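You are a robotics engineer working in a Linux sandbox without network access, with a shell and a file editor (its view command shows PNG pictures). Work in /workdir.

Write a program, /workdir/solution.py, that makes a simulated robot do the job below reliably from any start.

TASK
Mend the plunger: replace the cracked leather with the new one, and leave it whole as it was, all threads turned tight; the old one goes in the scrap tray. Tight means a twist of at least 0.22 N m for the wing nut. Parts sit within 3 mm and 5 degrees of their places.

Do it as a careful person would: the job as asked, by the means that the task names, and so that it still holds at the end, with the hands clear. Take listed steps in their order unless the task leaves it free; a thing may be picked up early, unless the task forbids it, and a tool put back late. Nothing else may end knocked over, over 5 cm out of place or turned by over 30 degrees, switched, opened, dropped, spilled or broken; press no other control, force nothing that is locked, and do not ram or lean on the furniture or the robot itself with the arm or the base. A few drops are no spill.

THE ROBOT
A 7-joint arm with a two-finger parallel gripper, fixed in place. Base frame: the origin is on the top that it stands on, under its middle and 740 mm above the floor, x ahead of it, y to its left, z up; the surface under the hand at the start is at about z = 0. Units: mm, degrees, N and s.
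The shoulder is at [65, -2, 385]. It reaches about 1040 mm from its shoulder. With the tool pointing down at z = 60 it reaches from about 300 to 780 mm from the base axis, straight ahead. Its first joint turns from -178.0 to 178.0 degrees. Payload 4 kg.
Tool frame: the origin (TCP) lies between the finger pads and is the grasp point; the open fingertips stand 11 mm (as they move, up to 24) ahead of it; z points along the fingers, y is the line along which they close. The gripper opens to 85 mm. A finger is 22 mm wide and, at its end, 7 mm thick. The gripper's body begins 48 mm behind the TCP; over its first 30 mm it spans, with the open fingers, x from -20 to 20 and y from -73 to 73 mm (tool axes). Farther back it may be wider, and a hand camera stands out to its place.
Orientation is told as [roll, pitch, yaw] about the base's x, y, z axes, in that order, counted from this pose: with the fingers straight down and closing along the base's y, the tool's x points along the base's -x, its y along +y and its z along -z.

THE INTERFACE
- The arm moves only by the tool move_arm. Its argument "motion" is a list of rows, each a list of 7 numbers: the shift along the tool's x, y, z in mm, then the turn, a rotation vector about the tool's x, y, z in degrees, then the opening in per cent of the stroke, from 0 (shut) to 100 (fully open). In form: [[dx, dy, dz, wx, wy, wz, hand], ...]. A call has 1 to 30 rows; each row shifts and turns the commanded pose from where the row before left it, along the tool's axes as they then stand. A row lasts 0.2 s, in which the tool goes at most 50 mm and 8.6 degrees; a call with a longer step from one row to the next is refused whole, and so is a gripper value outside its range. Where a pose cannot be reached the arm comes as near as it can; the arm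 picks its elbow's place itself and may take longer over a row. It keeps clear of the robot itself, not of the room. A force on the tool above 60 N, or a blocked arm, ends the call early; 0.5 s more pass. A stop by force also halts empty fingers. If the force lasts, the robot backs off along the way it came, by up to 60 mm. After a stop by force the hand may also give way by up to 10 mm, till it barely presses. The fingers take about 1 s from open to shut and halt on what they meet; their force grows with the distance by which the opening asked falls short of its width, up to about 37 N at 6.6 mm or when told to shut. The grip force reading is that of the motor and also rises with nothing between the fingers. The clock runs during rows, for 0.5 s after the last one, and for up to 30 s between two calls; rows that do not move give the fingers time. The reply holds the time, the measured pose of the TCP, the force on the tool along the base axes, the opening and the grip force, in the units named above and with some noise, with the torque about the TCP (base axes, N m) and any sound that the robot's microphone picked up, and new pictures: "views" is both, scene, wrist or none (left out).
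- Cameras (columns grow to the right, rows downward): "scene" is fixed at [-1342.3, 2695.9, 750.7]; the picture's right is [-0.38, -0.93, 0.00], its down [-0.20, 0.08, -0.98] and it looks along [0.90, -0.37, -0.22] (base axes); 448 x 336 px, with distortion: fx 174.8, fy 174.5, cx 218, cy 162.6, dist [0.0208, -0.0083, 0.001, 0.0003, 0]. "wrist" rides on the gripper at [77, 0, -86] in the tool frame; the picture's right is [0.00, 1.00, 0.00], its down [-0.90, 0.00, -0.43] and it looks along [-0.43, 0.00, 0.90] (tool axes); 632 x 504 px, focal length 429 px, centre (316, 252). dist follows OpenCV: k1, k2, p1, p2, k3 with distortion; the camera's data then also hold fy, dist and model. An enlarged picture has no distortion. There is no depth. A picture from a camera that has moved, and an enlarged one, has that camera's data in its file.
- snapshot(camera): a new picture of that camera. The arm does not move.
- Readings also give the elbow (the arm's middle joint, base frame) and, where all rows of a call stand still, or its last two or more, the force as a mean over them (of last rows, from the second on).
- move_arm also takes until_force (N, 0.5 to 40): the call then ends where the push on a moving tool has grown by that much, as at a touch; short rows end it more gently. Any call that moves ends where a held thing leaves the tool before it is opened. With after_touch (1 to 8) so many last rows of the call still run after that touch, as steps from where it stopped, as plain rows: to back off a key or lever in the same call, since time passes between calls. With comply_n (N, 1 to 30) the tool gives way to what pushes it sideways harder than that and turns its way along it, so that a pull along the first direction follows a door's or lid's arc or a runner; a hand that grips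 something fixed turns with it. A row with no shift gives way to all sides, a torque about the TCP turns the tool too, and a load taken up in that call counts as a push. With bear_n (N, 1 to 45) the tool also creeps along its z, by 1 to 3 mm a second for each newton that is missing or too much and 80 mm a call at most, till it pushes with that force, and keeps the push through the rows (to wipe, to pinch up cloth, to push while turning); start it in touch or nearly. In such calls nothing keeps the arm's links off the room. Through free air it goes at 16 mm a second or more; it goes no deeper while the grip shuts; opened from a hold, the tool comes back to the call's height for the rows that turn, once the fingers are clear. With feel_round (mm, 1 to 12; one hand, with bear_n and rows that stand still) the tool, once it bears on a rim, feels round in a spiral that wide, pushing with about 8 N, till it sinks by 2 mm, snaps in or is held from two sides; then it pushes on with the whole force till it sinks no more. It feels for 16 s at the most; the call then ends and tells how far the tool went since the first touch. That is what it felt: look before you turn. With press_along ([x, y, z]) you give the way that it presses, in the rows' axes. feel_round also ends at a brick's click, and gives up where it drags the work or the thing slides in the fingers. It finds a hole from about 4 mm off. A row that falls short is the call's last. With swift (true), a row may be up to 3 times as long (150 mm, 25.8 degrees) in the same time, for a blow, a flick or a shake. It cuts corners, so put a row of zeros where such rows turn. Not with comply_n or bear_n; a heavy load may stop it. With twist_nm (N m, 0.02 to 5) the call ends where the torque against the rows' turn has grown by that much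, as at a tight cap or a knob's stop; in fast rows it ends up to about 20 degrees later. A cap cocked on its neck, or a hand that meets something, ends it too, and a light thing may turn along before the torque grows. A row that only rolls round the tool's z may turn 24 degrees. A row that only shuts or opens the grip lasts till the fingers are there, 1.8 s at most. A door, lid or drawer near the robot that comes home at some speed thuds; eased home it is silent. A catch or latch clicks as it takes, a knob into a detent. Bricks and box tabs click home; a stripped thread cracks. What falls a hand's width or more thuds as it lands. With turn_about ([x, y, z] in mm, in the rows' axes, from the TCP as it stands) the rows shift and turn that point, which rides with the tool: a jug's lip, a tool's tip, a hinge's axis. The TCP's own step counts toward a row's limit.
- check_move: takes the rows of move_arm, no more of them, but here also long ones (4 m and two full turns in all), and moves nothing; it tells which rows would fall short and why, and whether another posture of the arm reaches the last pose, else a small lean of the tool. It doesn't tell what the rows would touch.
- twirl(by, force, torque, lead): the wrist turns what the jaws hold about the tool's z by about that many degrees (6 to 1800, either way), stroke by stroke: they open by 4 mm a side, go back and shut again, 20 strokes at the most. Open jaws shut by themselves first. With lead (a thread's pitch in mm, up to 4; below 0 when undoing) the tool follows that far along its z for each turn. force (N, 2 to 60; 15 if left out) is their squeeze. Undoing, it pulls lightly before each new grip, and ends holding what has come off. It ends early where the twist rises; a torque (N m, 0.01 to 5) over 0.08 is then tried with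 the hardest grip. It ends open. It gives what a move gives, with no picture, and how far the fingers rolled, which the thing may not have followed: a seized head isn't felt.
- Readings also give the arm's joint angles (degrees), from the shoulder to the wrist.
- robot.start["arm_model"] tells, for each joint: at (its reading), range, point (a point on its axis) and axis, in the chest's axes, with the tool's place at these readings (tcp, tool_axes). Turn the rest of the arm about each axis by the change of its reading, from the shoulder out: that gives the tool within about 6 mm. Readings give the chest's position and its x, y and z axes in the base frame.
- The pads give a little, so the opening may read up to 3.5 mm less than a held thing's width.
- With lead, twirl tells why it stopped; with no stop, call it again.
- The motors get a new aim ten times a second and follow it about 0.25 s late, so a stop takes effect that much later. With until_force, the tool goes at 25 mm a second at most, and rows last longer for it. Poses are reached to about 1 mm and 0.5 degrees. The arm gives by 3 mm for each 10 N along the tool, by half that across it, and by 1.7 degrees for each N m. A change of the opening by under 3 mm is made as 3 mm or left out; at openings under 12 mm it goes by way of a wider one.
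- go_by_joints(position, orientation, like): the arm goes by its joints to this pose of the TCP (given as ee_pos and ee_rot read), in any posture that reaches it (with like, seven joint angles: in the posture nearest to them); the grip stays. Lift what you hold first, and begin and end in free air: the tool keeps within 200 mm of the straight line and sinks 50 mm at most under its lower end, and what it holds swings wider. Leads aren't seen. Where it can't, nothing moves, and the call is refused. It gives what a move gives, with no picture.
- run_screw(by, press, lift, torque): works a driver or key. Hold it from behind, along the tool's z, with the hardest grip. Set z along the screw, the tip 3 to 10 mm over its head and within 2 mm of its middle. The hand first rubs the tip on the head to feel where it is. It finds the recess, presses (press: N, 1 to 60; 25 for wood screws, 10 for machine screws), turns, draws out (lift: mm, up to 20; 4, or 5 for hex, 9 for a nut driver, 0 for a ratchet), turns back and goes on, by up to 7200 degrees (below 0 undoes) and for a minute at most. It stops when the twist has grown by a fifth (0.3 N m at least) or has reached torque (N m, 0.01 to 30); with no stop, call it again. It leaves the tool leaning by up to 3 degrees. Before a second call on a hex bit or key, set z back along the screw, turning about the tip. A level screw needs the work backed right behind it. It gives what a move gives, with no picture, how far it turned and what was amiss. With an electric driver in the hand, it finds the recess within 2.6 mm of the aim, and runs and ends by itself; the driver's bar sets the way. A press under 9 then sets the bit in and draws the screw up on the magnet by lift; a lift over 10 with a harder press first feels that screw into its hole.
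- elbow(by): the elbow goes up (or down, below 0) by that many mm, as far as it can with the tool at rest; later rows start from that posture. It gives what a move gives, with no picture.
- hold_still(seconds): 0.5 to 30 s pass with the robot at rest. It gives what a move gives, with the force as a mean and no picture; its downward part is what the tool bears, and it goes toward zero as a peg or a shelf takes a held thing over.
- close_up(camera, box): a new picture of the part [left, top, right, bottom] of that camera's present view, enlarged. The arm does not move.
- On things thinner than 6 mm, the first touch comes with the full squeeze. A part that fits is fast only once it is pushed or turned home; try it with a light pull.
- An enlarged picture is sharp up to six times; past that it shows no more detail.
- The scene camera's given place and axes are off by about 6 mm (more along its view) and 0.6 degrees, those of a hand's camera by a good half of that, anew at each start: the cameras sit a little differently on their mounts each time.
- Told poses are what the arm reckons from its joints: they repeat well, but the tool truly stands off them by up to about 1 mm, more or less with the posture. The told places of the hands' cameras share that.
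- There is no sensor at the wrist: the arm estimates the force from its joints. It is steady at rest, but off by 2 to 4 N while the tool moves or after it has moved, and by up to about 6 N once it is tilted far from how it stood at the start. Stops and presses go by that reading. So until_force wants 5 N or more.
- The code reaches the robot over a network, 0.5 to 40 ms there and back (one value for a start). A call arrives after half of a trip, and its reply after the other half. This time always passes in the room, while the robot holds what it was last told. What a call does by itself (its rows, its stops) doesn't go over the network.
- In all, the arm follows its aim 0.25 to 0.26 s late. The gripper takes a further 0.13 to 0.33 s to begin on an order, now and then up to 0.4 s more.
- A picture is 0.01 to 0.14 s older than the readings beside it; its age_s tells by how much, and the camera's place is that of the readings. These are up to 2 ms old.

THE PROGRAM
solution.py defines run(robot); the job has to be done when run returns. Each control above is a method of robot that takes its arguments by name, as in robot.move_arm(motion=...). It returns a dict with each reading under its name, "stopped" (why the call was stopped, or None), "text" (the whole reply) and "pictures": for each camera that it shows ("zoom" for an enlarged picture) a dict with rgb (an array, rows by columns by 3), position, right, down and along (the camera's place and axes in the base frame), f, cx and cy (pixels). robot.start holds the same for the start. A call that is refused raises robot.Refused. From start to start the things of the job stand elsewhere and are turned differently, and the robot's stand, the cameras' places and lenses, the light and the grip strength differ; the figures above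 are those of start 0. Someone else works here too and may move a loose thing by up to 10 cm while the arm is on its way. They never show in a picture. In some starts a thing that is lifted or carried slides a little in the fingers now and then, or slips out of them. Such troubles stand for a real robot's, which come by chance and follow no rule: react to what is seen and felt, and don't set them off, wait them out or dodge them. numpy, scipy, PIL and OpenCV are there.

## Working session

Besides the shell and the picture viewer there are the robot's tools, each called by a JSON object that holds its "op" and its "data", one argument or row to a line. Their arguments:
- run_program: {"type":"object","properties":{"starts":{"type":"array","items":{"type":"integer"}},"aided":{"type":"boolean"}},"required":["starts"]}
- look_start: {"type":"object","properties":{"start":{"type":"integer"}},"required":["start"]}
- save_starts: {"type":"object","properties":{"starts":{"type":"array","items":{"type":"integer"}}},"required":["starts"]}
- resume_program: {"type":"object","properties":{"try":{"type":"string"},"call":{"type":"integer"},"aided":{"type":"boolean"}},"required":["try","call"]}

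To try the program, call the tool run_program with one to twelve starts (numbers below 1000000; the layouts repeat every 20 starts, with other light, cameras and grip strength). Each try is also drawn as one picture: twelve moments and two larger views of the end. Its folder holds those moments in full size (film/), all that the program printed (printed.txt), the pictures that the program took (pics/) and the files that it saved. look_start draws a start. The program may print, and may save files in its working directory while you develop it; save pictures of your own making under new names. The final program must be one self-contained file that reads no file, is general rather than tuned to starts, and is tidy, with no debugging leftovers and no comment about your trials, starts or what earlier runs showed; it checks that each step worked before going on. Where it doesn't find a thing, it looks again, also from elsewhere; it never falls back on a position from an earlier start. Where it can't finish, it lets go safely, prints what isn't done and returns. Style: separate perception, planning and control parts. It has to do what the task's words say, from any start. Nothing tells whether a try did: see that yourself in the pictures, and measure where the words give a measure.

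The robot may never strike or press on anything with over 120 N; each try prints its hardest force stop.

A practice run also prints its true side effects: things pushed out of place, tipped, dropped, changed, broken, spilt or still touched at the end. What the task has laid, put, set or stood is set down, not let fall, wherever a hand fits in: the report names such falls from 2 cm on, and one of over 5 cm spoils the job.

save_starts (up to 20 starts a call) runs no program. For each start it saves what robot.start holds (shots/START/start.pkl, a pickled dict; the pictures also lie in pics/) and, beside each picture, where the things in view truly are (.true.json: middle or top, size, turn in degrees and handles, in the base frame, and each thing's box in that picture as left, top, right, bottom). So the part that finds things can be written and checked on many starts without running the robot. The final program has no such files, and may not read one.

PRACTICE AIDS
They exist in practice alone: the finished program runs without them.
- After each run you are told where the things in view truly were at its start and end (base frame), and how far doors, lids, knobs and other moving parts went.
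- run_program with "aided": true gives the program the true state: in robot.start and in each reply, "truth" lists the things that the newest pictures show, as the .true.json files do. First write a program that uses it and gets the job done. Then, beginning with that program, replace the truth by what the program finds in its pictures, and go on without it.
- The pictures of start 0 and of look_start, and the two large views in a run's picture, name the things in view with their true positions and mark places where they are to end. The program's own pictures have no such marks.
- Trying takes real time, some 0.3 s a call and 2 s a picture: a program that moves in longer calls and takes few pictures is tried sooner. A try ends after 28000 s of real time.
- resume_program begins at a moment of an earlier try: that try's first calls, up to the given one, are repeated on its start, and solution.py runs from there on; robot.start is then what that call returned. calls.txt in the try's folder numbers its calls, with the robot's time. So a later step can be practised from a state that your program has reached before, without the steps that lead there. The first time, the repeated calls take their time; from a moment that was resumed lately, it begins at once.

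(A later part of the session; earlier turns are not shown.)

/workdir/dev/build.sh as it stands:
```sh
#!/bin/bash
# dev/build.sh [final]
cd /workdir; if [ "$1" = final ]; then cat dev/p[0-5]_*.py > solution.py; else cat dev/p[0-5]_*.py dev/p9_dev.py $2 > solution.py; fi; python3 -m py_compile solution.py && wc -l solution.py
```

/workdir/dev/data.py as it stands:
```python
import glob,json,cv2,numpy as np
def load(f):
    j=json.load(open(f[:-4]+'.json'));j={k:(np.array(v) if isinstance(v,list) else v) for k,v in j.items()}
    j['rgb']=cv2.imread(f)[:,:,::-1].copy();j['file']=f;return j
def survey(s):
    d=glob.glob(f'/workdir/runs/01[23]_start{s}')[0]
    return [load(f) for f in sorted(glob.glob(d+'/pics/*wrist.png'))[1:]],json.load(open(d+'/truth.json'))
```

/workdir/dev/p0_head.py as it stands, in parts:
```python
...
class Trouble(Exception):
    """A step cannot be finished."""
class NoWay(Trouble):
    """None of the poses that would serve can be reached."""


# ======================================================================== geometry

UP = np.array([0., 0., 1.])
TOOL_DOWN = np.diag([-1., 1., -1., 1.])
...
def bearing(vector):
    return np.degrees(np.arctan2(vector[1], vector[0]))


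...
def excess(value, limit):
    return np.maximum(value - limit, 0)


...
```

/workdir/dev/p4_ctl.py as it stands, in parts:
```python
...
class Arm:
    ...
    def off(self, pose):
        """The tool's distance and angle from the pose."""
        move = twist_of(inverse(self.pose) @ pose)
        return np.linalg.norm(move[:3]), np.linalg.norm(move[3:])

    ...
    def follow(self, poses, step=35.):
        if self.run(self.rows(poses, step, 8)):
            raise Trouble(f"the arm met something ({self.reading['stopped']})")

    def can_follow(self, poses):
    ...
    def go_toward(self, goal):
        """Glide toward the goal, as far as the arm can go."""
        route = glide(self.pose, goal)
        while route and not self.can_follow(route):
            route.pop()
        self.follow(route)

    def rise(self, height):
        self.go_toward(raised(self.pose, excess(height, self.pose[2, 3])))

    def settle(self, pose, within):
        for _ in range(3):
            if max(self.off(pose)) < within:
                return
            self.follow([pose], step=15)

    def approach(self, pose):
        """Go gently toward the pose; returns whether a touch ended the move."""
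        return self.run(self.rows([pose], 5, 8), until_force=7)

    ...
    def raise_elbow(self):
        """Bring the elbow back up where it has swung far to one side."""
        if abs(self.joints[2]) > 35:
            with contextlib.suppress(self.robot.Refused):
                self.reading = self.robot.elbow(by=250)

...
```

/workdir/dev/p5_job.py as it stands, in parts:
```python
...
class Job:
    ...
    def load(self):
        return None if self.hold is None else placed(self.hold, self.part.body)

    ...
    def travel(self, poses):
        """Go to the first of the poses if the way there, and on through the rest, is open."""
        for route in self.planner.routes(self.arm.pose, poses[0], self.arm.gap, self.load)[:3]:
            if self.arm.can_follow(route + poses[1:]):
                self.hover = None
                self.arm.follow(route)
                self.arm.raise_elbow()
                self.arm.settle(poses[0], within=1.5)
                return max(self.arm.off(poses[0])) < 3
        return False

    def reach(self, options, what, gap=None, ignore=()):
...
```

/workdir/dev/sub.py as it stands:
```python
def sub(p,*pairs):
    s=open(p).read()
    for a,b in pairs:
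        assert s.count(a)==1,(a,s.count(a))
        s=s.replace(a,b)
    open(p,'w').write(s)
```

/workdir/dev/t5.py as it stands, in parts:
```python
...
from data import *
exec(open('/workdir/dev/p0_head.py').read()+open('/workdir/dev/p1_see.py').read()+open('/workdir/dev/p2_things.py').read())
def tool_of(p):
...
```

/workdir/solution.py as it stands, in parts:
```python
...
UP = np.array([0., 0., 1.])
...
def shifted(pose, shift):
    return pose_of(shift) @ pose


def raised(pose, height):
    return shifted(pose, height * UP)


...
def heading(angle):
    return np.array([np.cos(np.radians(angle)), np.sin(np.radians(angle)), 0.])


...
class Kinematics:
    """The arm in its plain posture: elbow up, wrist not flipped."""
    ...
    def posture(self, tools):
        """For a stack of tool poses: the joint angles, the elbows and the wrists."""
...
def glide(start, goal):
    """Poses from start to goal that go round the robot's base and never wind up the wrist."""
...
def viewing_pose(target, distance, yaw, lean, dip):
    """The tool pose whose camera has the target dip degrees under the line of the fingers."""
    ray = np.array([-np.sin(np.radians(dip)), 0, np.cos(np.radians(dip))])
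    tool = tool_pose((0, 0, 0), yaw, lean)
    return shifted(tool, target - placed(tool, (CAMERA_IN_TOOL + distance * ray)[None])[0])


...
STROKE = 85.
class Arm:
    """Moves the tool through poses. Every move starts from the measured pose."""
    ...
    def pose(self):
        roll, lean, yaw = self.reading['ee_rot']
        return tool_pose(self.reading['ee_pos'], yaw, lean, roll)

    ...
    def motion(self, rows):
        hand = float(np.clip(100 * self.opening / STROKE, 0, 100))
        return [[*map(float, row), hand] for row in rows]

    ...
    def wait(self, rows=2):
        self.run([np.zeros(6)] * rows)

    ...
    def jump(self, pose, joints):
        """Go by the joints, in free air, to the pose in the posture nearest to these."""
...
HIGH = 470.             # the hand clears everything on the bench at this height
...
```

```bash
cd /workdir; python3 - <<'E'
import sys;sys.path.insert(0,'dev')
from r import *
for d in sorted(glob.glob('shots/*'),key=lambda d:int(d.split('/')[1])):
    s=pickle.load(open(d+'/start.pkl','rb'))
    print(d.split('/')[1],s['ee_pos'],s['ee_rot'],s['joint angles'],s['chest position'],s['elbow'])
s=pickle.load(open('shots/118/start.pkl','rb'));print(s['text'][:1500]);print(s['arm_model'])
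E
```

```text
0 [165.3, 412.9, 402.6] [0.0, 0.0, 0.0] [72.7, 16.9, -3.9, 87.1, 1.2, 76.1, 103.3] [-0.0, 0.1, 384.7] [101.0, 115.1, 788.0]
1 [185.3, 412.3, 378.3] [0.0, 0.0, 0.0] [69.2, 18.5, -5.1, 89.5, 1.7, 72.2, 105.5] [-0.2, 0.1, 384.8] [112.3, 121.9, 784.1]
2 [402.1, 172.3, 399.4] [0.0, 0.0, 0.0] [-8.7, 16.2, -45.8, 94.0, 12.0, 74.8, 140.9] [-0.0, 0.2, 384.9] [171.1, -24.0, 790.0]
3 [95.8, 450.4, 346.7] [0.1, -0.1, -0.1] [81.5, 22.6, -5.6, 89.6, 2.4, 67.9, 92.4] [-0.1, 0.1, 384.8] [89.0, 158.0, 773.9]
4 [306.0, 343.3, 377.5] [0.0, 0.0, 0.0] [51.2, 17.3, -4.0, 91.3, 1.2, 71.4, 124.5] [0.1, 0.1, 384.7] [142.0, 94.0, 786.8]
5 [213.6, 426.6, 393.8] [0.0, 0.0, -0.1] [67.7, 20.8, -3.5, 83.1, 1.3, 76.2, 108.7] [0.1, -0.0, 384.8] [122.0, 136.1, 778.0]
6 [253.9, 382.7, 449.3] [-0.1, 0.0, 0.0] [65.6, 16.0, 3.7, 79.6, -1.0, 84.5, 118.0] [0.1, -0.0, 384.9] [113.0, 103.8, 789.0]
7 [92.0, 364.8, 446.9] [0.0, 0.0, -0.1] [83.8, 7.6, -1.3, 90.7, 0.2, 81.7, 94.9] [-0.0, -0.0, 384.9] [71.0, 54.1, 801.9]
8 [535.2, 93.2, 350.8] [0.0, 0.0, 0.0] [-20.2, 36.9, -55.4, 81.1, 30.3, 77.6, 143.9] [-0.1, 0.0, 384.8] [290.0, -93.0, 724.1]
9 [415.4, 238.8, 452.3] [0.0, 0.0, 0.0] [19.8, 17.1, -19.7, 78.7, 5.7, 85.1, 140.8] [-0.2, -0.1, 384.7] [177.0, 36.0, 788.0]
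10 [501.1, 210.1, 350.0] [0.0, 0.0, 0.0] [2.3, 32.2, -38.6, 80.7, 20.2, 74.2, 137.8] [0.1, 0.0, 385.0] [281.0, 2.0, 743.0]
11 [455.4, 296.9, 345.4] [0.0, -0.1, 0.0] [26.8, 29.0, -16.1, 80.6, 8.2, 71.5, 136.4] [-0.2, -0.0, 384.6] [243.2, 86.1, 754.0]
12 [190.3, 418.5, 410.7] [0.0, 0.0, -0.1] [67.3, 18.4, -7.4, 83.6, 2.4, 78.2, 105.1] [-0.1, -0.0, 384.8] [115.9, 120.2, 784.0]
13 [536.9, -85.8, 351.6] [0.0, -0.1, 0.0] [20.0, 31.8, 50.3, 83.7, -24.7, 75.9, -148.0] [-0.2, -0.2, 384.9] [275.0, 69.9, 740.2]
14 [494.8, 224.3, 355.1] [0.0, 0.0, 0.0] [9.9, 29.7, -28.2, 80.1, 14.1, 73.6, 141.1] [-0.1, 0.1, 385.0] [264.1, 29.0, 751.9]
15 [457.2, 48.7, 442.6] [0.0, 0.0, -0.1] [-41.7, 38.4, -91.5, 84.3, 38.6, 95.4, 134.0] [0.1, 0.1, 384.7] [243.1, -180.1, 718.1]
16 [450.5, 87.9, 443.1] [0.0, 0.1, -0.1] [-32.0, 24.3, -67.3, 84.2, 22.3, 86.4, 145.0] [0.2, 0.1, 384.8] [197.1, -97.1, 771.1]
17 [138.7, 438.4, 434.9] [0.0, 0.0, 0.0] [82.4, 18.4, 4.0, 78.8, -1.3, 82.8, 101.5] [-0.1, -0.0, 384.9] [83.0, 131.1, 784.1]
18 [280.1, 364.5, 342.5] [0.0, 0.1, -0.1] [55.2, 19.6, -4.8, 94.8, 1.7, 65.7, 119.5] [0.1, 0.0, 384.9] [145.0, 112.1, 781.1]
19 [444.7, -143.7, 375.7] [-0.1, -0.1, 0.0] [20.6, 21.3, 57.7, 95.2, -18.7, 73.7, -139.5] [0.1, 0.0, 384.8] [211.2, 48.0, 775.0]
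118 [149.5, 435.2, 436.3] [0.0, 0.0, -0.1] [81.4, 18.2, 4.5, 78.8, -1.4, 83.0, 103.0] [0.0, 0.1, 384.7] [85.1, 130.0, 783.8]
t: 0.0
ee_pos: [149.5, 435.2, 436.3]
ee_rot: [0.0, 0.0, -0.1]
ft_force: [0.0, 0.0, 0.0]
moment: [-0.01, 0.0, 0.0]
finger_gap: 85.2
gripper_force: 0.0
joint angles: [81.4, 18.2, 4.5, 78.8, -1.4, 83.0, 103.0]
elbow: [85.1, 130.0, 783.8]
chest position: [0.0, 0.1, 384.7]
chest axes: [[1.0, -0.0004, 0.0], [0.0004, 1.0, 0.0], [0.0, 0.0, 1.0]]
{'at': [81.38, 18.22, 4.53, 78.84, -1.43, 82.98, 103.01], 'range': [[-175.0, 175.0], [-126.0, 126.0], [-175.0, 175.0], [2.0, 145.0], [-175.0, 175.0], [-117.0, 117.0], [-175.0, 175.0]], 'point': [[60.0, 0.0, -128.3], [65.3, -0.8, 0.0], [81.5, 63.3, 199.9], [85.1, 129.7, 399.6], [125.8, 332.6, 374.0], [149.4, 435.1, 361.1], [149.2, 435.2, 193.6]], 'axis': [[0.0, 0.0, 1.0], [-0.9887, 0.1498, 0.0], [-0.0468, -0.3091, -0.9499], [-0.9744, 0.2235, -0.0247], [-0.2249, -0.9667, 0.1219], [-0.974, 0.2266, 0.0002], [0.0001, -0.0004, 1.0]], 'slides': [False, False, False, False, False, False, False], 'tcp': [149.2, 435.2, 51.6], 'tool_axes': [[-1.0, 0.0016, 0.0001], [0.0016, 1.0, 0.0004], [-0.0001, 0.0004, -1.0]]}
```

View /workdir/runs/034_start118/film.png

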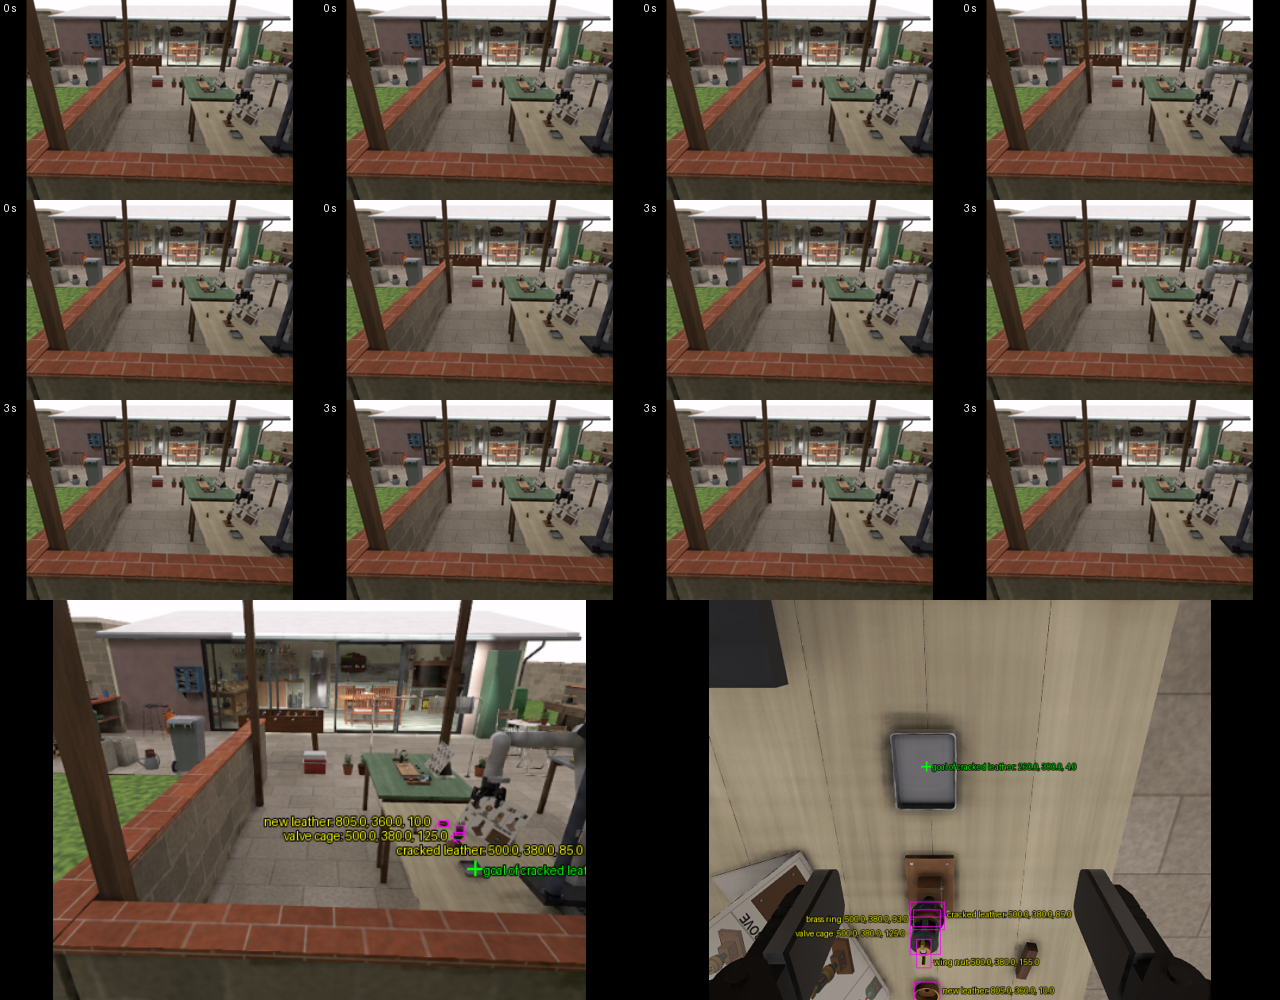

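```bash
cd /workdir; cat > /tmp/probe.py <<'E'


def run(robot):
    arm = Arm(robot)
    def show(tag):
        r = arm.reading
        print(tag, r['t'], r['ee_pos'], r['ee_rot'], r['ft_force'], r['moment'], r['joint angles'], r['elbow'], r['stopped'])
    show('start')
    z = robot.close_up(camera='scene', box=[300, 40, 448, 250])
    cv2.imwrite('zoom0.png', z['pictures']['zoom']['rgb'][:, :, ::-1])
    arm.wait(); show('wait')
    arm.opening = STROKE
    route = glide(arm.pose, raised(arm.pose, HIGH - arm.pose[2, 3]))
    rows = arm.rows(route, 35, 8); print(np.round(rows, 2))
    print(robot.check_move(motion=arm.motion(rows))['text'][:400])
    arm.run(rows); show('rise')
    arm.wait(); show('wait')
    arm.run(arm.rows([raised(arm.pose, -20)], 10, 8)); show('down')
    arm.run(arm.rows([shifted(arm.pose, (30, 0, 0))], 10, 8)); show('ahead')
    arm.run(arm.rows([raised(arm.pose, 50)], 10, 8)); show('up')
    goal = viewing_pose(590 * heading(45) + 640 * UP, 0, 45 + 180, 26, 0)
    print(arm.jump(goal, Kinematics(robot.start).posture(goal[None])[0][0])); show('jump')
E
cat dev/p[0-5]_*.py /tmp/probe.py > solution.py
```

```text
(no output)
```

{"op": "run_program", "data": {
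  "starts": [118],
  "aided": true
}}

```text
start 118: the program ran to its end; ended at 13 s after 9 calls; force stops 0; side effects: none; picture: runs/036_start118/film.png
truly, at the start (base frame, mm): new leather middle [805.0, 360.0, 10.0], turned 9.0 degrees; brass ring middle [500.0, 380.0, 93.0], turned 180.0 degrees; valve cage middle [500.0, 380.0, 125.0], turned 180.0 degrees; wing nut middle [500.0, 380.0, 155.0], turned 180.0 degrees; cracked leather middle [500.0, 380.0, 85.0], turned 180.0 degrees; scrap tin top [260.0, 380.0, 4.0], turned 180.0 degrees; scrap tray middle [260.0, 380.0, 13.0], turned 180.0 degrees
truly, at the end (base frame, mm): new leather middle [805.0, 360.0, 10.0], turned 9.0 degrees; brass ring middle [500.0, 380.0, 93.0], turned 180.0 degrees; valve cage middle [500.0, 380.0, 125.0], turned 180.0 degrees; wing nut middle [500.0, 380.0, 155.0], turned 180.0 degrees; cracked leather middle [500.0, 380.0, 85.0], turned 180.0 degrees; scrap tin top [260.0, 380.0, 4.0], turned 180.0 degrees
start 0.0 [149.5, 435.2, 436.3] [0.0, 0.0, -0.1] [0.0, 0.0, 0.0] [-0.01, 0.0, 0.0] [81.4, 18.2, 4.5, 78.8, -1.4, 83.0, 103.0] [85.1, 130.0, 783.8] None
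wait 0.9 [149.4, 435.2, 436.4] [0.0, 0.0, -0.1] [0.0, 0.0, 0.0] [0.01, 0.0, 0.0] [81.4, 18.2, 4.5, 78.8, -1.4, 83.0, 103.0] [85.1, 130.0, 783.8] None
[[  0.    0.  -16.8   0.    0.   -0. ]
 [ -0.    0.  -16.8   0.    0.   -0. ]]
every row is in reach
rise 1.7 [149.4, 435.0, 437.2] [0.0, 0.0, -0.1] [-0.2, 0.2, 0.6] [0.05, -0.08, 0.27] [81.2, 18.2, 4.3, 78.8, -1.4, 83.1, 102.9] [85.0, 129.0, 784.0] stopped in row 2: the arm was blocked (arm near the robot's body); the commanded pose is now the measured one
wait 2.6 [149.3, 435.0, 436.9] [0.0, 0.0, -0.1] [-0.2, 0.3, 0.6] [0.03, -0.08, 0.28] [81.2, 18.2, 4.3, 78.8, -1.4, 83.1, 102.9] [85.0, 129.0, 784.0] None
down 3.7 [149.4, 434.4, 416.6] [0.0, 0.0, -0.1] [-0.1, -0.8, 1.7] [0.18, -0.17, 0.23] [81.0, 18.6, 3.9, 81.9, -1.3, 79.6, 102.9] [85.9, 132.1, 784.1] None
ahead 4.8 [179.4, 435.0, 416.9] [0.0, 0.1, -0.1] [-1.0, -0.1, 1.8] [0.04, -0.12, 0.36] [77.4, 19.6, 4.3, 80.5, -1.5, 80.0, 106.8] [96.1, 136.9, 781.0] None
up 6.5 [179.7, 434.5, 467.7] [0.1, 0.0, -0.1] [0.2, -0.1, 0.3] [0.25, 0.01, 0.27] [76.9, 18.8, 3.7, 72.3, -1.2, 88.9, 106.5] [96.1, 131.1, 783.0] None
True
jump 13.0 [394.6, 394.9, 529.1] [0.2, 26.1, -134.7] [0.1, 0.9, -0.1] [-0.03, -0.1, 0.17] [53.5, 9.2, 2.7, 79.5, 2.4, 65.3, -6.1] [104.8, 51.0, 799.9] None
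```

```bash
cd /workdir; ls runs/036_start118 runs/036_start118/pics; grep -l "robot's body" runs/*/log.txt runs/*/printed.txt 2>/dev/null | head -30; grep -h "robot's body" runs/*/log.txt | cut -c1-220 | head -20
```

```text
runs/036_start118:
calls.txt
film
film.png
pics
printed.txt
solution.py
zoom0.png

runs/036_start118/pics:
000_scene.json
000_scene.png
000_wrist.json
000_wrist.png
001_zoom.json
001_zoom.png
runs/017_start7/log.txt
runs/024_start24/log.txt
runs/024_start29/log.txt
runs/026_start45/log.txt
runs/026_start51/log.txt
runs/027_start46/log.txt
runs/030_start63/log.txt
runs/030_start72/log.txt
runs/030_start76/log.txt
runs/032_start66/log.txt
runs/024_start29/printed.txt
runs/034_start118/printed.txt
runs/036_start118/printed.txt
 269.6           ~ stops so far: 1 | stopped in row 10: the arm was blocked (arm near the robot's body); the commanded pose is now the measured one
 269.6           !! travel Trouble("the arm met something: stopped in row 10: the arm was blocked (arm near the robot's body); the commanded pose is now the measured one")
 269.6         !! reach Trouble("the arm met something: stopped in row 10: the arm was blocked (arm near the robot's body); the commanded pose is now the measured one")
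 269.6       !! look_at Trouble("the arm met something: stopped in row 10: the arm was blocked (arm near the robot's body); the commanded pose is now the measured one")
 467.0         SHORT would fall short: row 8 (row 8: the arm would meet the robot's body; short by 27.0 mm and 3.0 degrees; another posture of the arm reaches the last pose)
 467.0         SHORT would fall short: row 9 (row 9: the arm would meet the robot's body; short by 27.0 mm and 3.0 degrees; another posture of the arm reaches the last pose)
 467.0         SHORT would fall short: row 11 (row 11: the arm would meet the robot's body; short by 9.0 mm and 1.0 degrees; another posture of the arm reaches the last pose)
 471.4         SHORT would fall short: row 5, 8 (row 5: the arm would meet the robot's body; short by 30.0 mm and 1.0 degrees; no clear posture reaches the last pose from here)
 471.4         SHORT would fall short: row 6, 9 (row 6: the arm would meet the robot's body; short by 20.0 mm and 1.0 degrees; no clear posture reaches the last pose from here)
 471.4         SHORT would fall short: row 14, 15, 16, 17, 18, 19, 20, 21 (row 14: the arm would meet the robot's body; short by 14.0 mm and 1.0 degrees; no clear posture reaches the last pose from here)
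 471.4         SHORT would fall short: row 6 (row 6: the arm would meet the robot's body; short by 19.0 mm and 2.0 degrees; no clear posture reaches the last pose from here; it does with the tool turned by [-5.0, -14.0, 
 471.4         SHORT would fall short: row 6, 7 (row 6: the arm would meet the robot's body; short by 8.0 mm and 1.0 degrees; no clear posture reaches the last pose from here; it does with the tool turned by [-5.0, -14.0
 471.4         SHORT would fall short: row 16, 17 (row 16: the arm would meet the robot's body; short by 0.0 mm and 5.0 degrees; no clear posture reaches the last pose from here; it does with the tool turned by [-5.0, -1
   0.8   ~ stops so far: 1 | stopped in row 2: the arm was blocked (arm near the robot's body); the commanded pose is now the measured one
   0.8   !! survey Trouble("the arm met something (stopped in row 2: the arm was blocked (arm near the robot's body); the commanded pose is now the measured one)")
   1.7   ~ stops so far: 2 | stopped in row 2: the arm was blocked (arm near the robot's body); the commanded pose is now the measured one
   1.7   !! survey Trouble("the arm met something (stopped in row 2: the arm was blocked (arm near the robot's body); the commanded pose is now the measured one)")
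 380.9         SHORT would fall short: row 16 (row 16: the arm would meet the robot's body; short by 8.0 mm and 10.0 degrees; another posture of the arm reaches the last pose)
 380.9         SHORT would fall short: row 21 (row 21: the arm would meet the robot's body; short by 0.0 mm and 6.0 degrees; another posture of the arm reaches the last pose)
 380.9         SHORT would fall short: row 20 (row 20: the arm would meet the robot's body; short by 0.0 mm and 3.0 degrees; another posture of the arm reaches the last pose)
```

View /workdir/runs/036_start118/zoom0.png

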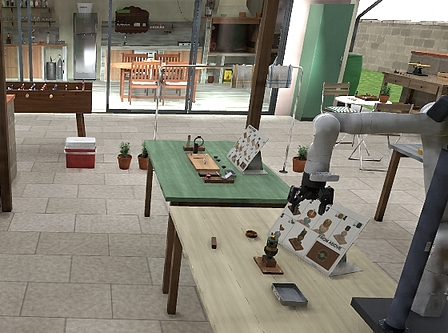

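```bash
cd /workdir; head -12 runs/024_start29/log.txt | cut -c1-230; grep -B6 -A8 -m1 "robot's body); the" runs/017_start7/log.txt | cut -c1-200; grep -h "blocked" runs/*/log.txt | grep "~" | sed 's/.*stopped in row [0-9]*: //' | sort | uniq -c
```

```text
   0.0 > survey 
   0.8   ~ stops so far: 1 | stopped in row 2: the arm was blocked (arm near the robot's body); the commanded pose is now the measured one
   0.8   !! survey Trouble("the arm met something (stopped in row 2: the arm was blocked (arm near the robot's body); the commanded pose is now the measured one)")
   0.8 > survey 
   1.7   ~ stops so far: 2 | stopped in row 2: the arm was blocked (arm near the robot's body); the commanded pose is now the measured one
   1.7   !! survey Trouble("the arm met something (stopped in row 2: the arm was blocked (arm near the robot's body); the commanded pose is now the measured one)")
   1.7 > survey 
   2.6   ~ stops so far: 2
   5.4   jump P([191.02 524.81 528.95] tilt 154.0 yaw 70) [77.98 12.64  0.   75.23  3.81 66.4  -8.71]  -> True [110.4, 470.3, 480.7] [7.2, 3.1, -34.9] F[0.2, -0.6, 0.7] Mz -0.11 gap 85.3/0 J[82, 16, -4, 74, 2, 82, 60]
   9.0   ~ stops so far: 3
  11.3   ~ stops so far: 3
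  13.7   ~ stops so far: 3
 263.3   > lift_off_stud
 266.6     = part_in_hand #34 cracked leather (P([-13.52  -0.72  23.58] tilt 142.9 yaw -134), 0.65) slide [1.3, -0.3, -0.7, 1.7] world P([450.39 380.71 176.72] tilt 1.3 yaw -180) TRUE [451.0, 380.0] z
 266.6 > scrap
 266.6   > find_tray
 266.6     > look_at [208.21 379.06   0.  ] 330
 266.6       > reach . a viewpoint
 269.6           ~ stops so far: 1 | stopped in row 10: the arm was blocked (arm near the robot's body); the commanded pose is now the measured one
 269.6           !! travel Trouble("the arm met something: stopped in row 10: the arm was blocked (arm near the robot's body); the commanded pose is now the measured one")
 269.6         !! reach Trouble("the arm met something: stopped in row 10: the arm was blocked (arm near the robot's body); the commanded pose is now the measured one")
 269.6       !! look_at Trouble("the arm met something: stopped in row 10: the arm was blocked (arm near the robot's body); the commanded pose is now the measured one")
 269.6     > look_at [208.21 379.06   0.  ] 520
 269.6       > reach . a viewpoint
 271.8           ~ stops so far: 1
 271.8         travel P([187.99 342.25 426.9 ] tilt 175.0 yaw 61)  -> True [188.4, 341.9, 427.6] [0.0, 4.9, -119.0] F[-0.4, -1.6, 0.1] Mz -0.1 gap 53.3/16 J[91, 4, 23, 99, -1, 73, -7]
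 271.8   > reach . the tray 70.00
      3 the arm was blocked (arm near the robot's body); the commanded pose is now the measured one
```

{"op": "save_starts", "data": {
  "starts": [29,124,125,126,127,128,129,130,131,132,133,134,135]
}}

```text
shots/29: start.pkl, pics/000_scene.true.json, pics/000_wrist.true.json
shots/124: start.pkl, pics/000_scene.true.json, pics/000_wrist.true.json
shots/125: start.pkl, pics/000_scene.true.json, pics/000_wrist.true.json
shots/126: start.pkl, pics/000_scene.true.json, pics/000_wrist.true.json
shots/127: start.pkl, pics/000_scene.true.json, pics/000_wrist.true.json
shots/128: start.pkl, pics/000_scene.true.json, pics/000_wrist.true.json
shots/129: start.pkl, pics/000_scene.true.json, pics/000_wrist.true.json
shots/130: start.pkl, pics/000_scene.true.json, pics/000_wrist.true.json
shots/131: start.pkl, pics/000_scene.true.json, pics/000_wrist.true.json
shots/132: start.pkl, pics/000_scene.true.json, pics/000_wrist.true.json
shots/133: start.pkl, pics/000_scene.true.json, pics/000_wrist.true.json
shots/134: start.pkl, pics/000_scene.true.json, pics/000_wrist.true.json
shots/135: start.pkl, pics/000_scene.true.json, pics/000_wrist.true.json
```

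```bash
cd /workdir; python3 - <<'E'
import sys;sys.path.insert(0,'dev')
from r import *
for d in [29,118,17,7,3]+list(range(124,136)):
    s=pickle.load(open('shots/%d/start.pkl'%d,'rb'))
    print(d,s['ee_pos'],s['joint angles'],s['elbow'])
E
# where does the arm go in normal work: J1 vs lift
cat runs/03[0-3]_*/log.txt | grep -o "J\[[-0-9]*, [-0-9]*, [-0-9]*" | tr -d 'J[,' | awk '$1>72 && $2<30 {print int($1/5)*5, int($2/5)*5}' | sort -n | uniq -c | tr '\n' ';'
```

```text
29 [78.0, 439.2, 408.1] [84.9, 18.5, -3.7, 83.8, 1.1, 77.8, 91.4] [77.0, 132.0, 784.0]
118 [149.5, 435.2, 436.3] [81.4, 18.2, 4.5, 78.8, -1.4, 83.0, 103.0] [85.1, 130.0, 783.8]
17 [138.7, 438.4, 434.9] [82.4, 18.4, 4.0, 78.8, -1.3, 82.8, 101.5] [83.0, 131.1, 784.1]
7 [92.0, 364.8, 446.9] [83.8, 7.6, -1.3, 90.7, 0.2, 81.7, 94.9] [71.0, 54.1, 801.9]
3 [95.8, 450.4, 346.7] [81.5, 22.6, -5.6, 89.6, 2.4, 67.9, 92.4] [89.0, 158.0, 773.9]
124 [325.1, 325.7, 390.4] [47.7, 16.4, -4.0, 90.0, 1.1, 73.5, 128.1] [144.1, 83.9, 789.0]
125 [197.0, 415.3, 443.3] [75.9, 17.1, 6.2, 79.2, -1.9, 83.8, 110.2] [96.1, 118.9, 786.9]
126 [160.2, 431.1, 386.8] [72.9, 19.7, -5.5, 86.1, 1.9, 74.3, 101.4] [106.8, 133.0, 781.0]
127 [423.2, 179.9, 392.2] [-1.5, 18.2, -37.4, 91.5, 11.4, 74.3, 142.3] [186.9, -10.0, 786.0]
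128 [362.9, 327.8, 351.0] [41.9, 21.8, -7.4, 90.0, 3.0, 68.3, 130.1] [178.9, 100.0, 776.0]
129 [519.6, -60.8, 442.2] [24.4, 25.8, 52.6, 75.2, -20.2, 88.6, -154.2] [234.1, 69.8, 762.0]
130 [529.8, 67.2, 382.3] [-23.9, 34.0, -56.0, 79.2, 28.0, 81.2, 148.3] [267.9, -101.1, 737.1]
131 [359.3, 303.6, 367.3] [39.6, 18.5, -7.7, 91.7, 2.6, 69.9, 132.2] [166.0, 80.1, 783.9]
132 [330.5, 268.2, 348.4] [37.5, 13.8, -8.8, 102.1, 2.3, 64.3, 132.9] [141.8, 56.2, 794.1]
133 [447.5, 105.6, 395.2] [-33.6, 41.2, -89.8, 91.1, 41.2, 89.1, 123.1] [280.0, -160.9, 705.9]
134 [329.9, 320.0, 394.2] [46.8, 16.2, -3.9, 89.7, 1.1, 74.2, 129.1] [144.0, 80.9, 789.0]
135 [319.0, 372.7, 384.0] [50.8, 21.3, -6.1, 84.2, 2.3, 74.7, 122.9] [161.0, 114.8, 777.0]
      2 70 0;      1 70 15;      1 70 20;      6 70 25;      4 75 -5;      6 75 0;      5 75 10;      1 75 15;      3 75 20;     20 75 25;      3 80 10;      4 80 15;      7 80 20;      7 80 25;      1 80 5;      8 85 0;      2 85 10;      1 85 15;      7 85 20;     19 85 25;      4 90 20;      3 90 25;      1 95 25;
```

```bash
cd /workdir; python3 - <<'E'
import sys;sys.path.insert(0,'dev')
from sub import sub
sub('dev/p0_head.py',('''    """None of the poses that would serve can be reached."""
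''','''    """None of the poses that would serve can be reached."""


class Cramped(Trouble):
    """A move was stopped because the arm came too near the robot's own body."""
'''))
sub('dev/p4_ctl.py',
('''        if self.run(self.rows(poses, step, 8)):
            raise Trouble(f"the arm met something ({self.reading['stopped']})")
''','''        if not self.run(self.rows(poses, step, 8)):
            return
        reason = self.reading['stopped']
        if "robot's body" in reason:
            self.make_room()
            raise Cramped("the arm came too near the robot's body")
        raise Trouble(f'the arm met something ({reason})')

    def make_room(self):
        """Where the hand is high enough, take it a little outward and round toward the front."""
        if self.pose[2, 3] > 200:
            self.approach(shifted(self.pose, 30 * heading(bearing(self.pose[:3, 3]) / 3)))
'''),
('''            route.pop()
        self.follow(route)

    def rise(self, height):
        self.go_toward(raised(self.pose, excess(height, self.pose[2, 3])))
''','''            route.pop()
        with contextlib.suppress(Cramped):
            self.follow(route)

    def rise(self, height):
        for _ in range(4):
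            self.go_toward(raised(self.pose, excess(height, self.pose[2, 3])))
            if self.pose[2, 3] > height - 5:
                return
'''))
sub('dev/p5_job.py',('''                self.arm.follow(route)
                self.arm.raise_elbow()
                self.arm.settle(poses[0], within=1.5)
                return max(self.arm.off(poses[0])) < 3
        return False
''','''                with contextlib.suppress(Cramped):
                    self.arm.follow(route)
                    self.arm.raise_elbow()
                    self.arm.settle(poses[0], within=1.5)
                return max(self.arm.off(poses[0])) < 3
        return False
'''))
E
dev/build.sh
```

```text
1916 solution.py
```

{"op": "run_program", "data": {
  "starts": [118,29,113,112],
  "aided": true
}}

```text
start 118: the program ran to its end; ended at 603 s after 407 calls; force stops 0; side effects: none; picture: runs/038_start118/film.png
truly, at the start (base frame, mm): new leather middle [805.0, 360.0, 10.0], turned 9.0 degrees; brass ring middle [500.0, 380.0, 93.0], turned 180.0 degrees; valve cage middle [500.0, 380.0, 125.0], turned 180.0 degrees; wing nut middle [500.0, 380.0, 155.0], turned 180.0 degrees; cracked leather middle [500.0, 380.0, 85.0], turned 180.0 degrees; scrap tin top [260.0, 380.0, 4.0], turned 180.0 degrees; scrap tray middle [260.0, 380.0, 13.0], turned 180.0 degrees
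truly, at the end (base frame, mm): new leather middle [500.0, 379.0, 84.0], turned 6.0 degrees; brass ring middle [500.0, 379.0, 93.0], turned 172.0 degrees; valve cage middle [501.0, 379.0, 125.0], turned 180.0 degrees; wing nut middle [500.0, 380.0, 155.0], turned -173.0 degrees; cracked leather middle [260.0, 380.0, 14.0], turned 35.0 degrees; scrap tin top [260.0, 380.0, 4.0], turned 180.0 degrees; leaflet middle [649.0, 119.0, 133.0], turned -162.0 degrees; scrap tray middle [260.0, 380.0, 13.0], turned 180.0 degrees; press block middle [700.0, 580.0, 11.0], turned 168.0 degrees
The plunger is mended.
END 602.6

start 29: the program ran to its end; ended at 704 s after 505 calls; force stops 0; side effects: none; picture: runs/038_start29/film.png
truly, at the start (base frame, mm): new leather middle [513.0, 434.0, 10.0], turned -55.0 degrees; brass ring middle [450.0, 280.0, 93.0], turned 180.0 degrees; valve cage middle [450.0, 280.0, 125.0], turned 180.0 degrees; wing nut middle [450.0, 280.0, 155.0], turned 180.0 degrees; cracked leather middle [450.0, 280.0, 85.0], turned 180.0 degrees; scrap tin top [210.0, 280.0, 4.0], turned 180.0 degrees
truly, at the end (base frame, mm): new leather middle [451.0, 280.0, 84.0], turned -94.0 degrees; brass ring middle [450.0, 279.0, 93.0], turned 175.0 degrees; valve cage middle [451.0, 280.0, 125.0], turned -20.0 degrees; wing nut middle [450.0, 280.0, 155.0], turned -171.0 degrees; cracked leather middle [211.0, 281.0, 14.0], turned 159.0 degrees; scrap tin top [210.0, 280.0, 4.0], turned 180.0 degrees; leaflet middle [480.0, 19.0, 133.0], turned 162.0 degrees; scrap tray middle [210.0, 280.0, 13.0], turned 180.0 degrees; press block middle [650.0, 480.0, 11.0], turned 168.0 degrees
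Trouble with the valve cage: it slipped out of the fingers.
The plunger is mended.
END 704.2

start 113: the program ran to its end; ended at 566 s after 401 calls; force stops 0; side effects: none; picture: runs/038_start113/film.png
truly, at the start (base frame, mm): new leather middle [700.0, 280.0, 10.0], turned -5.0 degrees; brass ring middle [500.0, 280.0, 93.0], turned 180.0 degrees; valve cage middle [500.0, 280.0, 125.0], turned 180.0 degrees; wing nut middle [500.0, 280.0, 155.0], turned 180.0 degrees; cracked leather middle [500.0, 280.0, 85.0], turned 180.0 degrees; scrap tin top [260.0, 280.0, 4.0], turned 180.0 degrees; scrap tray middle [260.0, 280.0, 13.0], turned 180.0 degrees
truly, at the end (base frame, mm): new leather middle [500.0, 280.0, 84.0], turned -14.0 degrees; brass ring middle [500.0, 280.0, 93.0], turned 180.0 degrees; valve cage middle [501.0, 280.0, 125.0], turned -180.0 degrees; wing nut middle [500.0, 280.0, 155.0], turned -166.0 degrees; cracked leather middle [261.0, 281.0, 14.0], turned 140.0 degrees; scrap tin top [260.0, 280.0, 4.0], turned 180.0 degrees; scrap tray middle [260.0, 280.0, 13.0], turned 180.0 degrees; leaflet middle [450.0, -38.0, 133.0], turned 161.0 degrees; press block middle [700.0, 480.0, 11.0], turned 168.0 degrees
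The plunger is mended.
END 566.0

start 112: the program ran to its end; ended at 717 s after 513 calls; force stops 0; side effects: none; picture: runs/038_start112/film.png
truly, at the start (base frame, mm): new leather middle [217.0, 615.0, 10.0], turned -26.0 degrees; brass ring middle [269.0, 438.0, 93.0], turned 45.0 degrees; valve cage middle [269.0, 438.0, 125.0], turned 45.0 degrees; wing nut middle [269.0, 438.0, 155.0], turned 45.0 degrees; cracked leather middle [269.0, 438.0, 85.0], turned 45.0 degrees; scrap tin top [439.0, 608.0, 4.0], turned 45.0 degrees; leaflet middle [-48.0, 491.0, 133.0], turned 38.0 degrees
truly, at the end (base frame, mm): new leather middle [269.0, 439.0, 84.0], turned 173.0 degrees; brass ring middle [269.0, 438.0, 93.0], turned 44.0 degrees; valve cage middle [269.0, 438.0, 125.0], turned -116.0 degrees; wing nut middle [269.0, 438.0, 155.0], turned 32.0 degrees; scrap tin top [439.0, 608.0, 4.0], turned 45.0 degrees; scrap tray middle [439.0, 608.0, 13.0], turned 45.0 degrees; leaflet middle [-48.0, 491.0, 133.0], turned 38.0 degrees; press block middle [269.0, 156.0, 11.0], turned 33.0 degrees
Trouble with the valve cage: it slipped out of the fingers.
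The plunger is mended.
END 716.8
```

```bash
cd /workdir; head -7 runs/038_start118/log.txt | cut -c1-200; head -6 runs/038_start29/log.txt | cut -c1-200; python3 - <<'E'
import glob,json
for f in sorted(glob.glob('runs/034_start113/pics/*wrist.json'))[22:75]:
    j=json.load(open(f));print(f[-14:-11],[round(x) for x in j['position']],end='; ')
E
grep -c . runs/034_start113/calls.txt
```

```text
   0.0 > survey 
   0.8   ~ stops so far: 1 | stopped in row 2: the arm was blocked (arm near the robot's body); the commanded pose is now the measured one
   2.5     ~ stops so far: 1
   2.5   approach P([176.67 447.15 438.6 ] tilt 179.9 yaw 180)  -> False [176.9, 447.4, 437.7] [0.0, 0.0, -0.1] F[-0.8, -1.0, 1.5] Mz 0.08 gap 85.2/0 J[78, 21, 4, 75, -2, 84, 106]
   3.4   ~ stops so far: 1
   9.8   jump P([394.91 394.91 528.95] tilt 154.0 yaw 45) [51.36  9.34  0.   79.36  3.06 65.47 -6.99]  -> True [394.7, 394.8, 529.4] [0.1, 26.1, -134.7] F[0.0, 1.0, 2.2] Mz 0.16 gap 85.2/0 J[52, 9, 1,
  12.2   ~ stops so far: 1
   0.0 > survey 
   0.9   ~ stops so far: 1 | stopped in row 2: the arm was blocked (arm near the robot's body); the commanded pose is now the measured one
   2.6     ~ stops so far: 1
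   2.6   approach P([104.61 453.16 416.  ] tilt 179.9 yaw 180)  -> False [105.1, 452.6, 415.1] [0.0, 0.1, -0.1] F[-0.6, 0.5, 1.0] Mz -0.11 gap 85.3/0 J[82, 20, -4, 80, 1, 80, 95]
   3.6   ~ stops so far: 1
   9.4   jump P([394.91 394.91 528.95] tilt 154.0 yaw 45) [51.37  9.36  0.   79.34  3.06 65.46 -7.  ]  -> True [395.0, 394.9, 528.8] [0.2, 26.2, -134.8] F[1.3, 1.5, 1.2] Mz -0.16 gap 85.3/0 J[50, 9, -
143 [539, 214, 264]; 151 [539, 215, 266]; 162 [539, 213, 265]; 167 [465, 347, 271]; 169 [465, 348, 292]; 174 [549, 459, 177]; 180 [551, 459, 178]; 191 [570, 317, 298]; 194 [676, 168, 184]; 199 [677, 169, 184]; 211 [570, 318, 305]; 214 [435, 457, 190]; 219 [435, 456, 192]; 229 [507, 277, 320]; 233 [190, 296, 332]; 236 [264, 276, 211]; 241 [264, 276, 212]; 244 [277, 268, 342]; 252 [702, 282, 205]; 255 [705, 284, 141]; 258 [704, 285, 206]; 265 [507, 279, 321]; 270 [506, 278, 280]; 274 [506, 277, 215]; 277 [507, 276, 317]; 281 [434, 456, 192]; 287 [435, 456, 126]; 291 [434, 456, 192]; 295 [570, 318, 306]; 300 [571, 317, 265]; 303 [570, 318, 205]; 307 [569, 318, 302]; 311 [676, 170, 183]; 317 [676, 169, 118]; 326 [728, 184, 359]; 329 [586, 185, 233]; 332 [553, 36, 204]; 337 [454, 215, 232]; 342 [591, 185, 183]; 348 [591, 186, 118]; 351 [591, 186, 184]; 355 [576, 303, 298]; 361 [576, 305, 225]; 364 [576, 304, 297]; 368 [550, 460, 178]; 372 [551, 460, 113]; 375 [551, 460, 178]; 378 [569, 318, 292]; 383 [570, 318, 264]; 387 [570, 317, 291]; 391 [570, 318, 293]; 398 [466, 347, 265]; 406 [466, 347, 264]; 449
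```

```bash
cd /workdir; sed -n 309,327p runs/034_start113/calls.txt | tr '\n' ';'; python3 - <<'E'
import cv2,numpy as np
ims=[]
for n in (199,311,317,326):
    im=cv2.imread('runs/034_start113/pics/%03d_wrist.png'%n);im=cv2.resize(im,(420,335),interpolation=cv2.INTER_AREA);cv2.putText(im,str(n),(4,16),0,.6,(0,0,255),1);ims.append(im)
cv2.imwrite('dev/m.png',np.vstack([np.hstack(ims[:2]),np.hstack(ims[2:])]))
E
```

```text
309 469.1 s move_arm;310 469.1 s snapshot;311 469.2 s check_move;312 471.4 s move_arm;313 472.8 s elbow;314 472.8 s snapshot;315 473.7 s move_arm;316 474.4 s move_arm;317 475.2 s move_arm;318 478.4 s move_arm;319 478.4 s snapshot;320 479.7 s move_arm;321 482.0 s move_arm;322 482.0 s snapshot;323 483.5 s move_arm;324 483.6 s check_move;325 485.9 s move_arm;326 485.9 s snapshot;327 487.1 s move_arm;
```

View /workdir/dev/m.png

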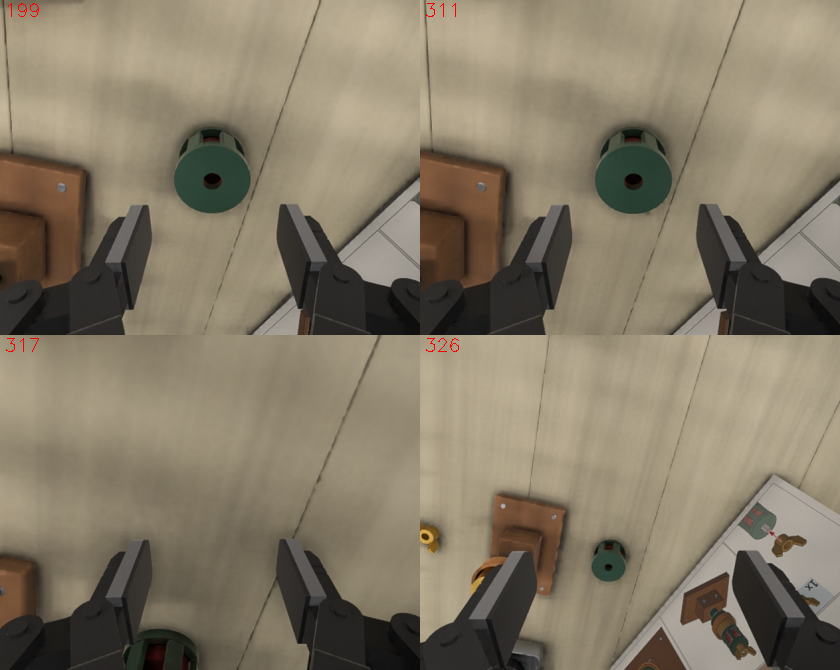

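```bash
cd /workdir; dev/build.sh final; awk 'length>100' solution.py; cp solution.py dev/old/final_039.py
```

```text
1829 solution.py
```

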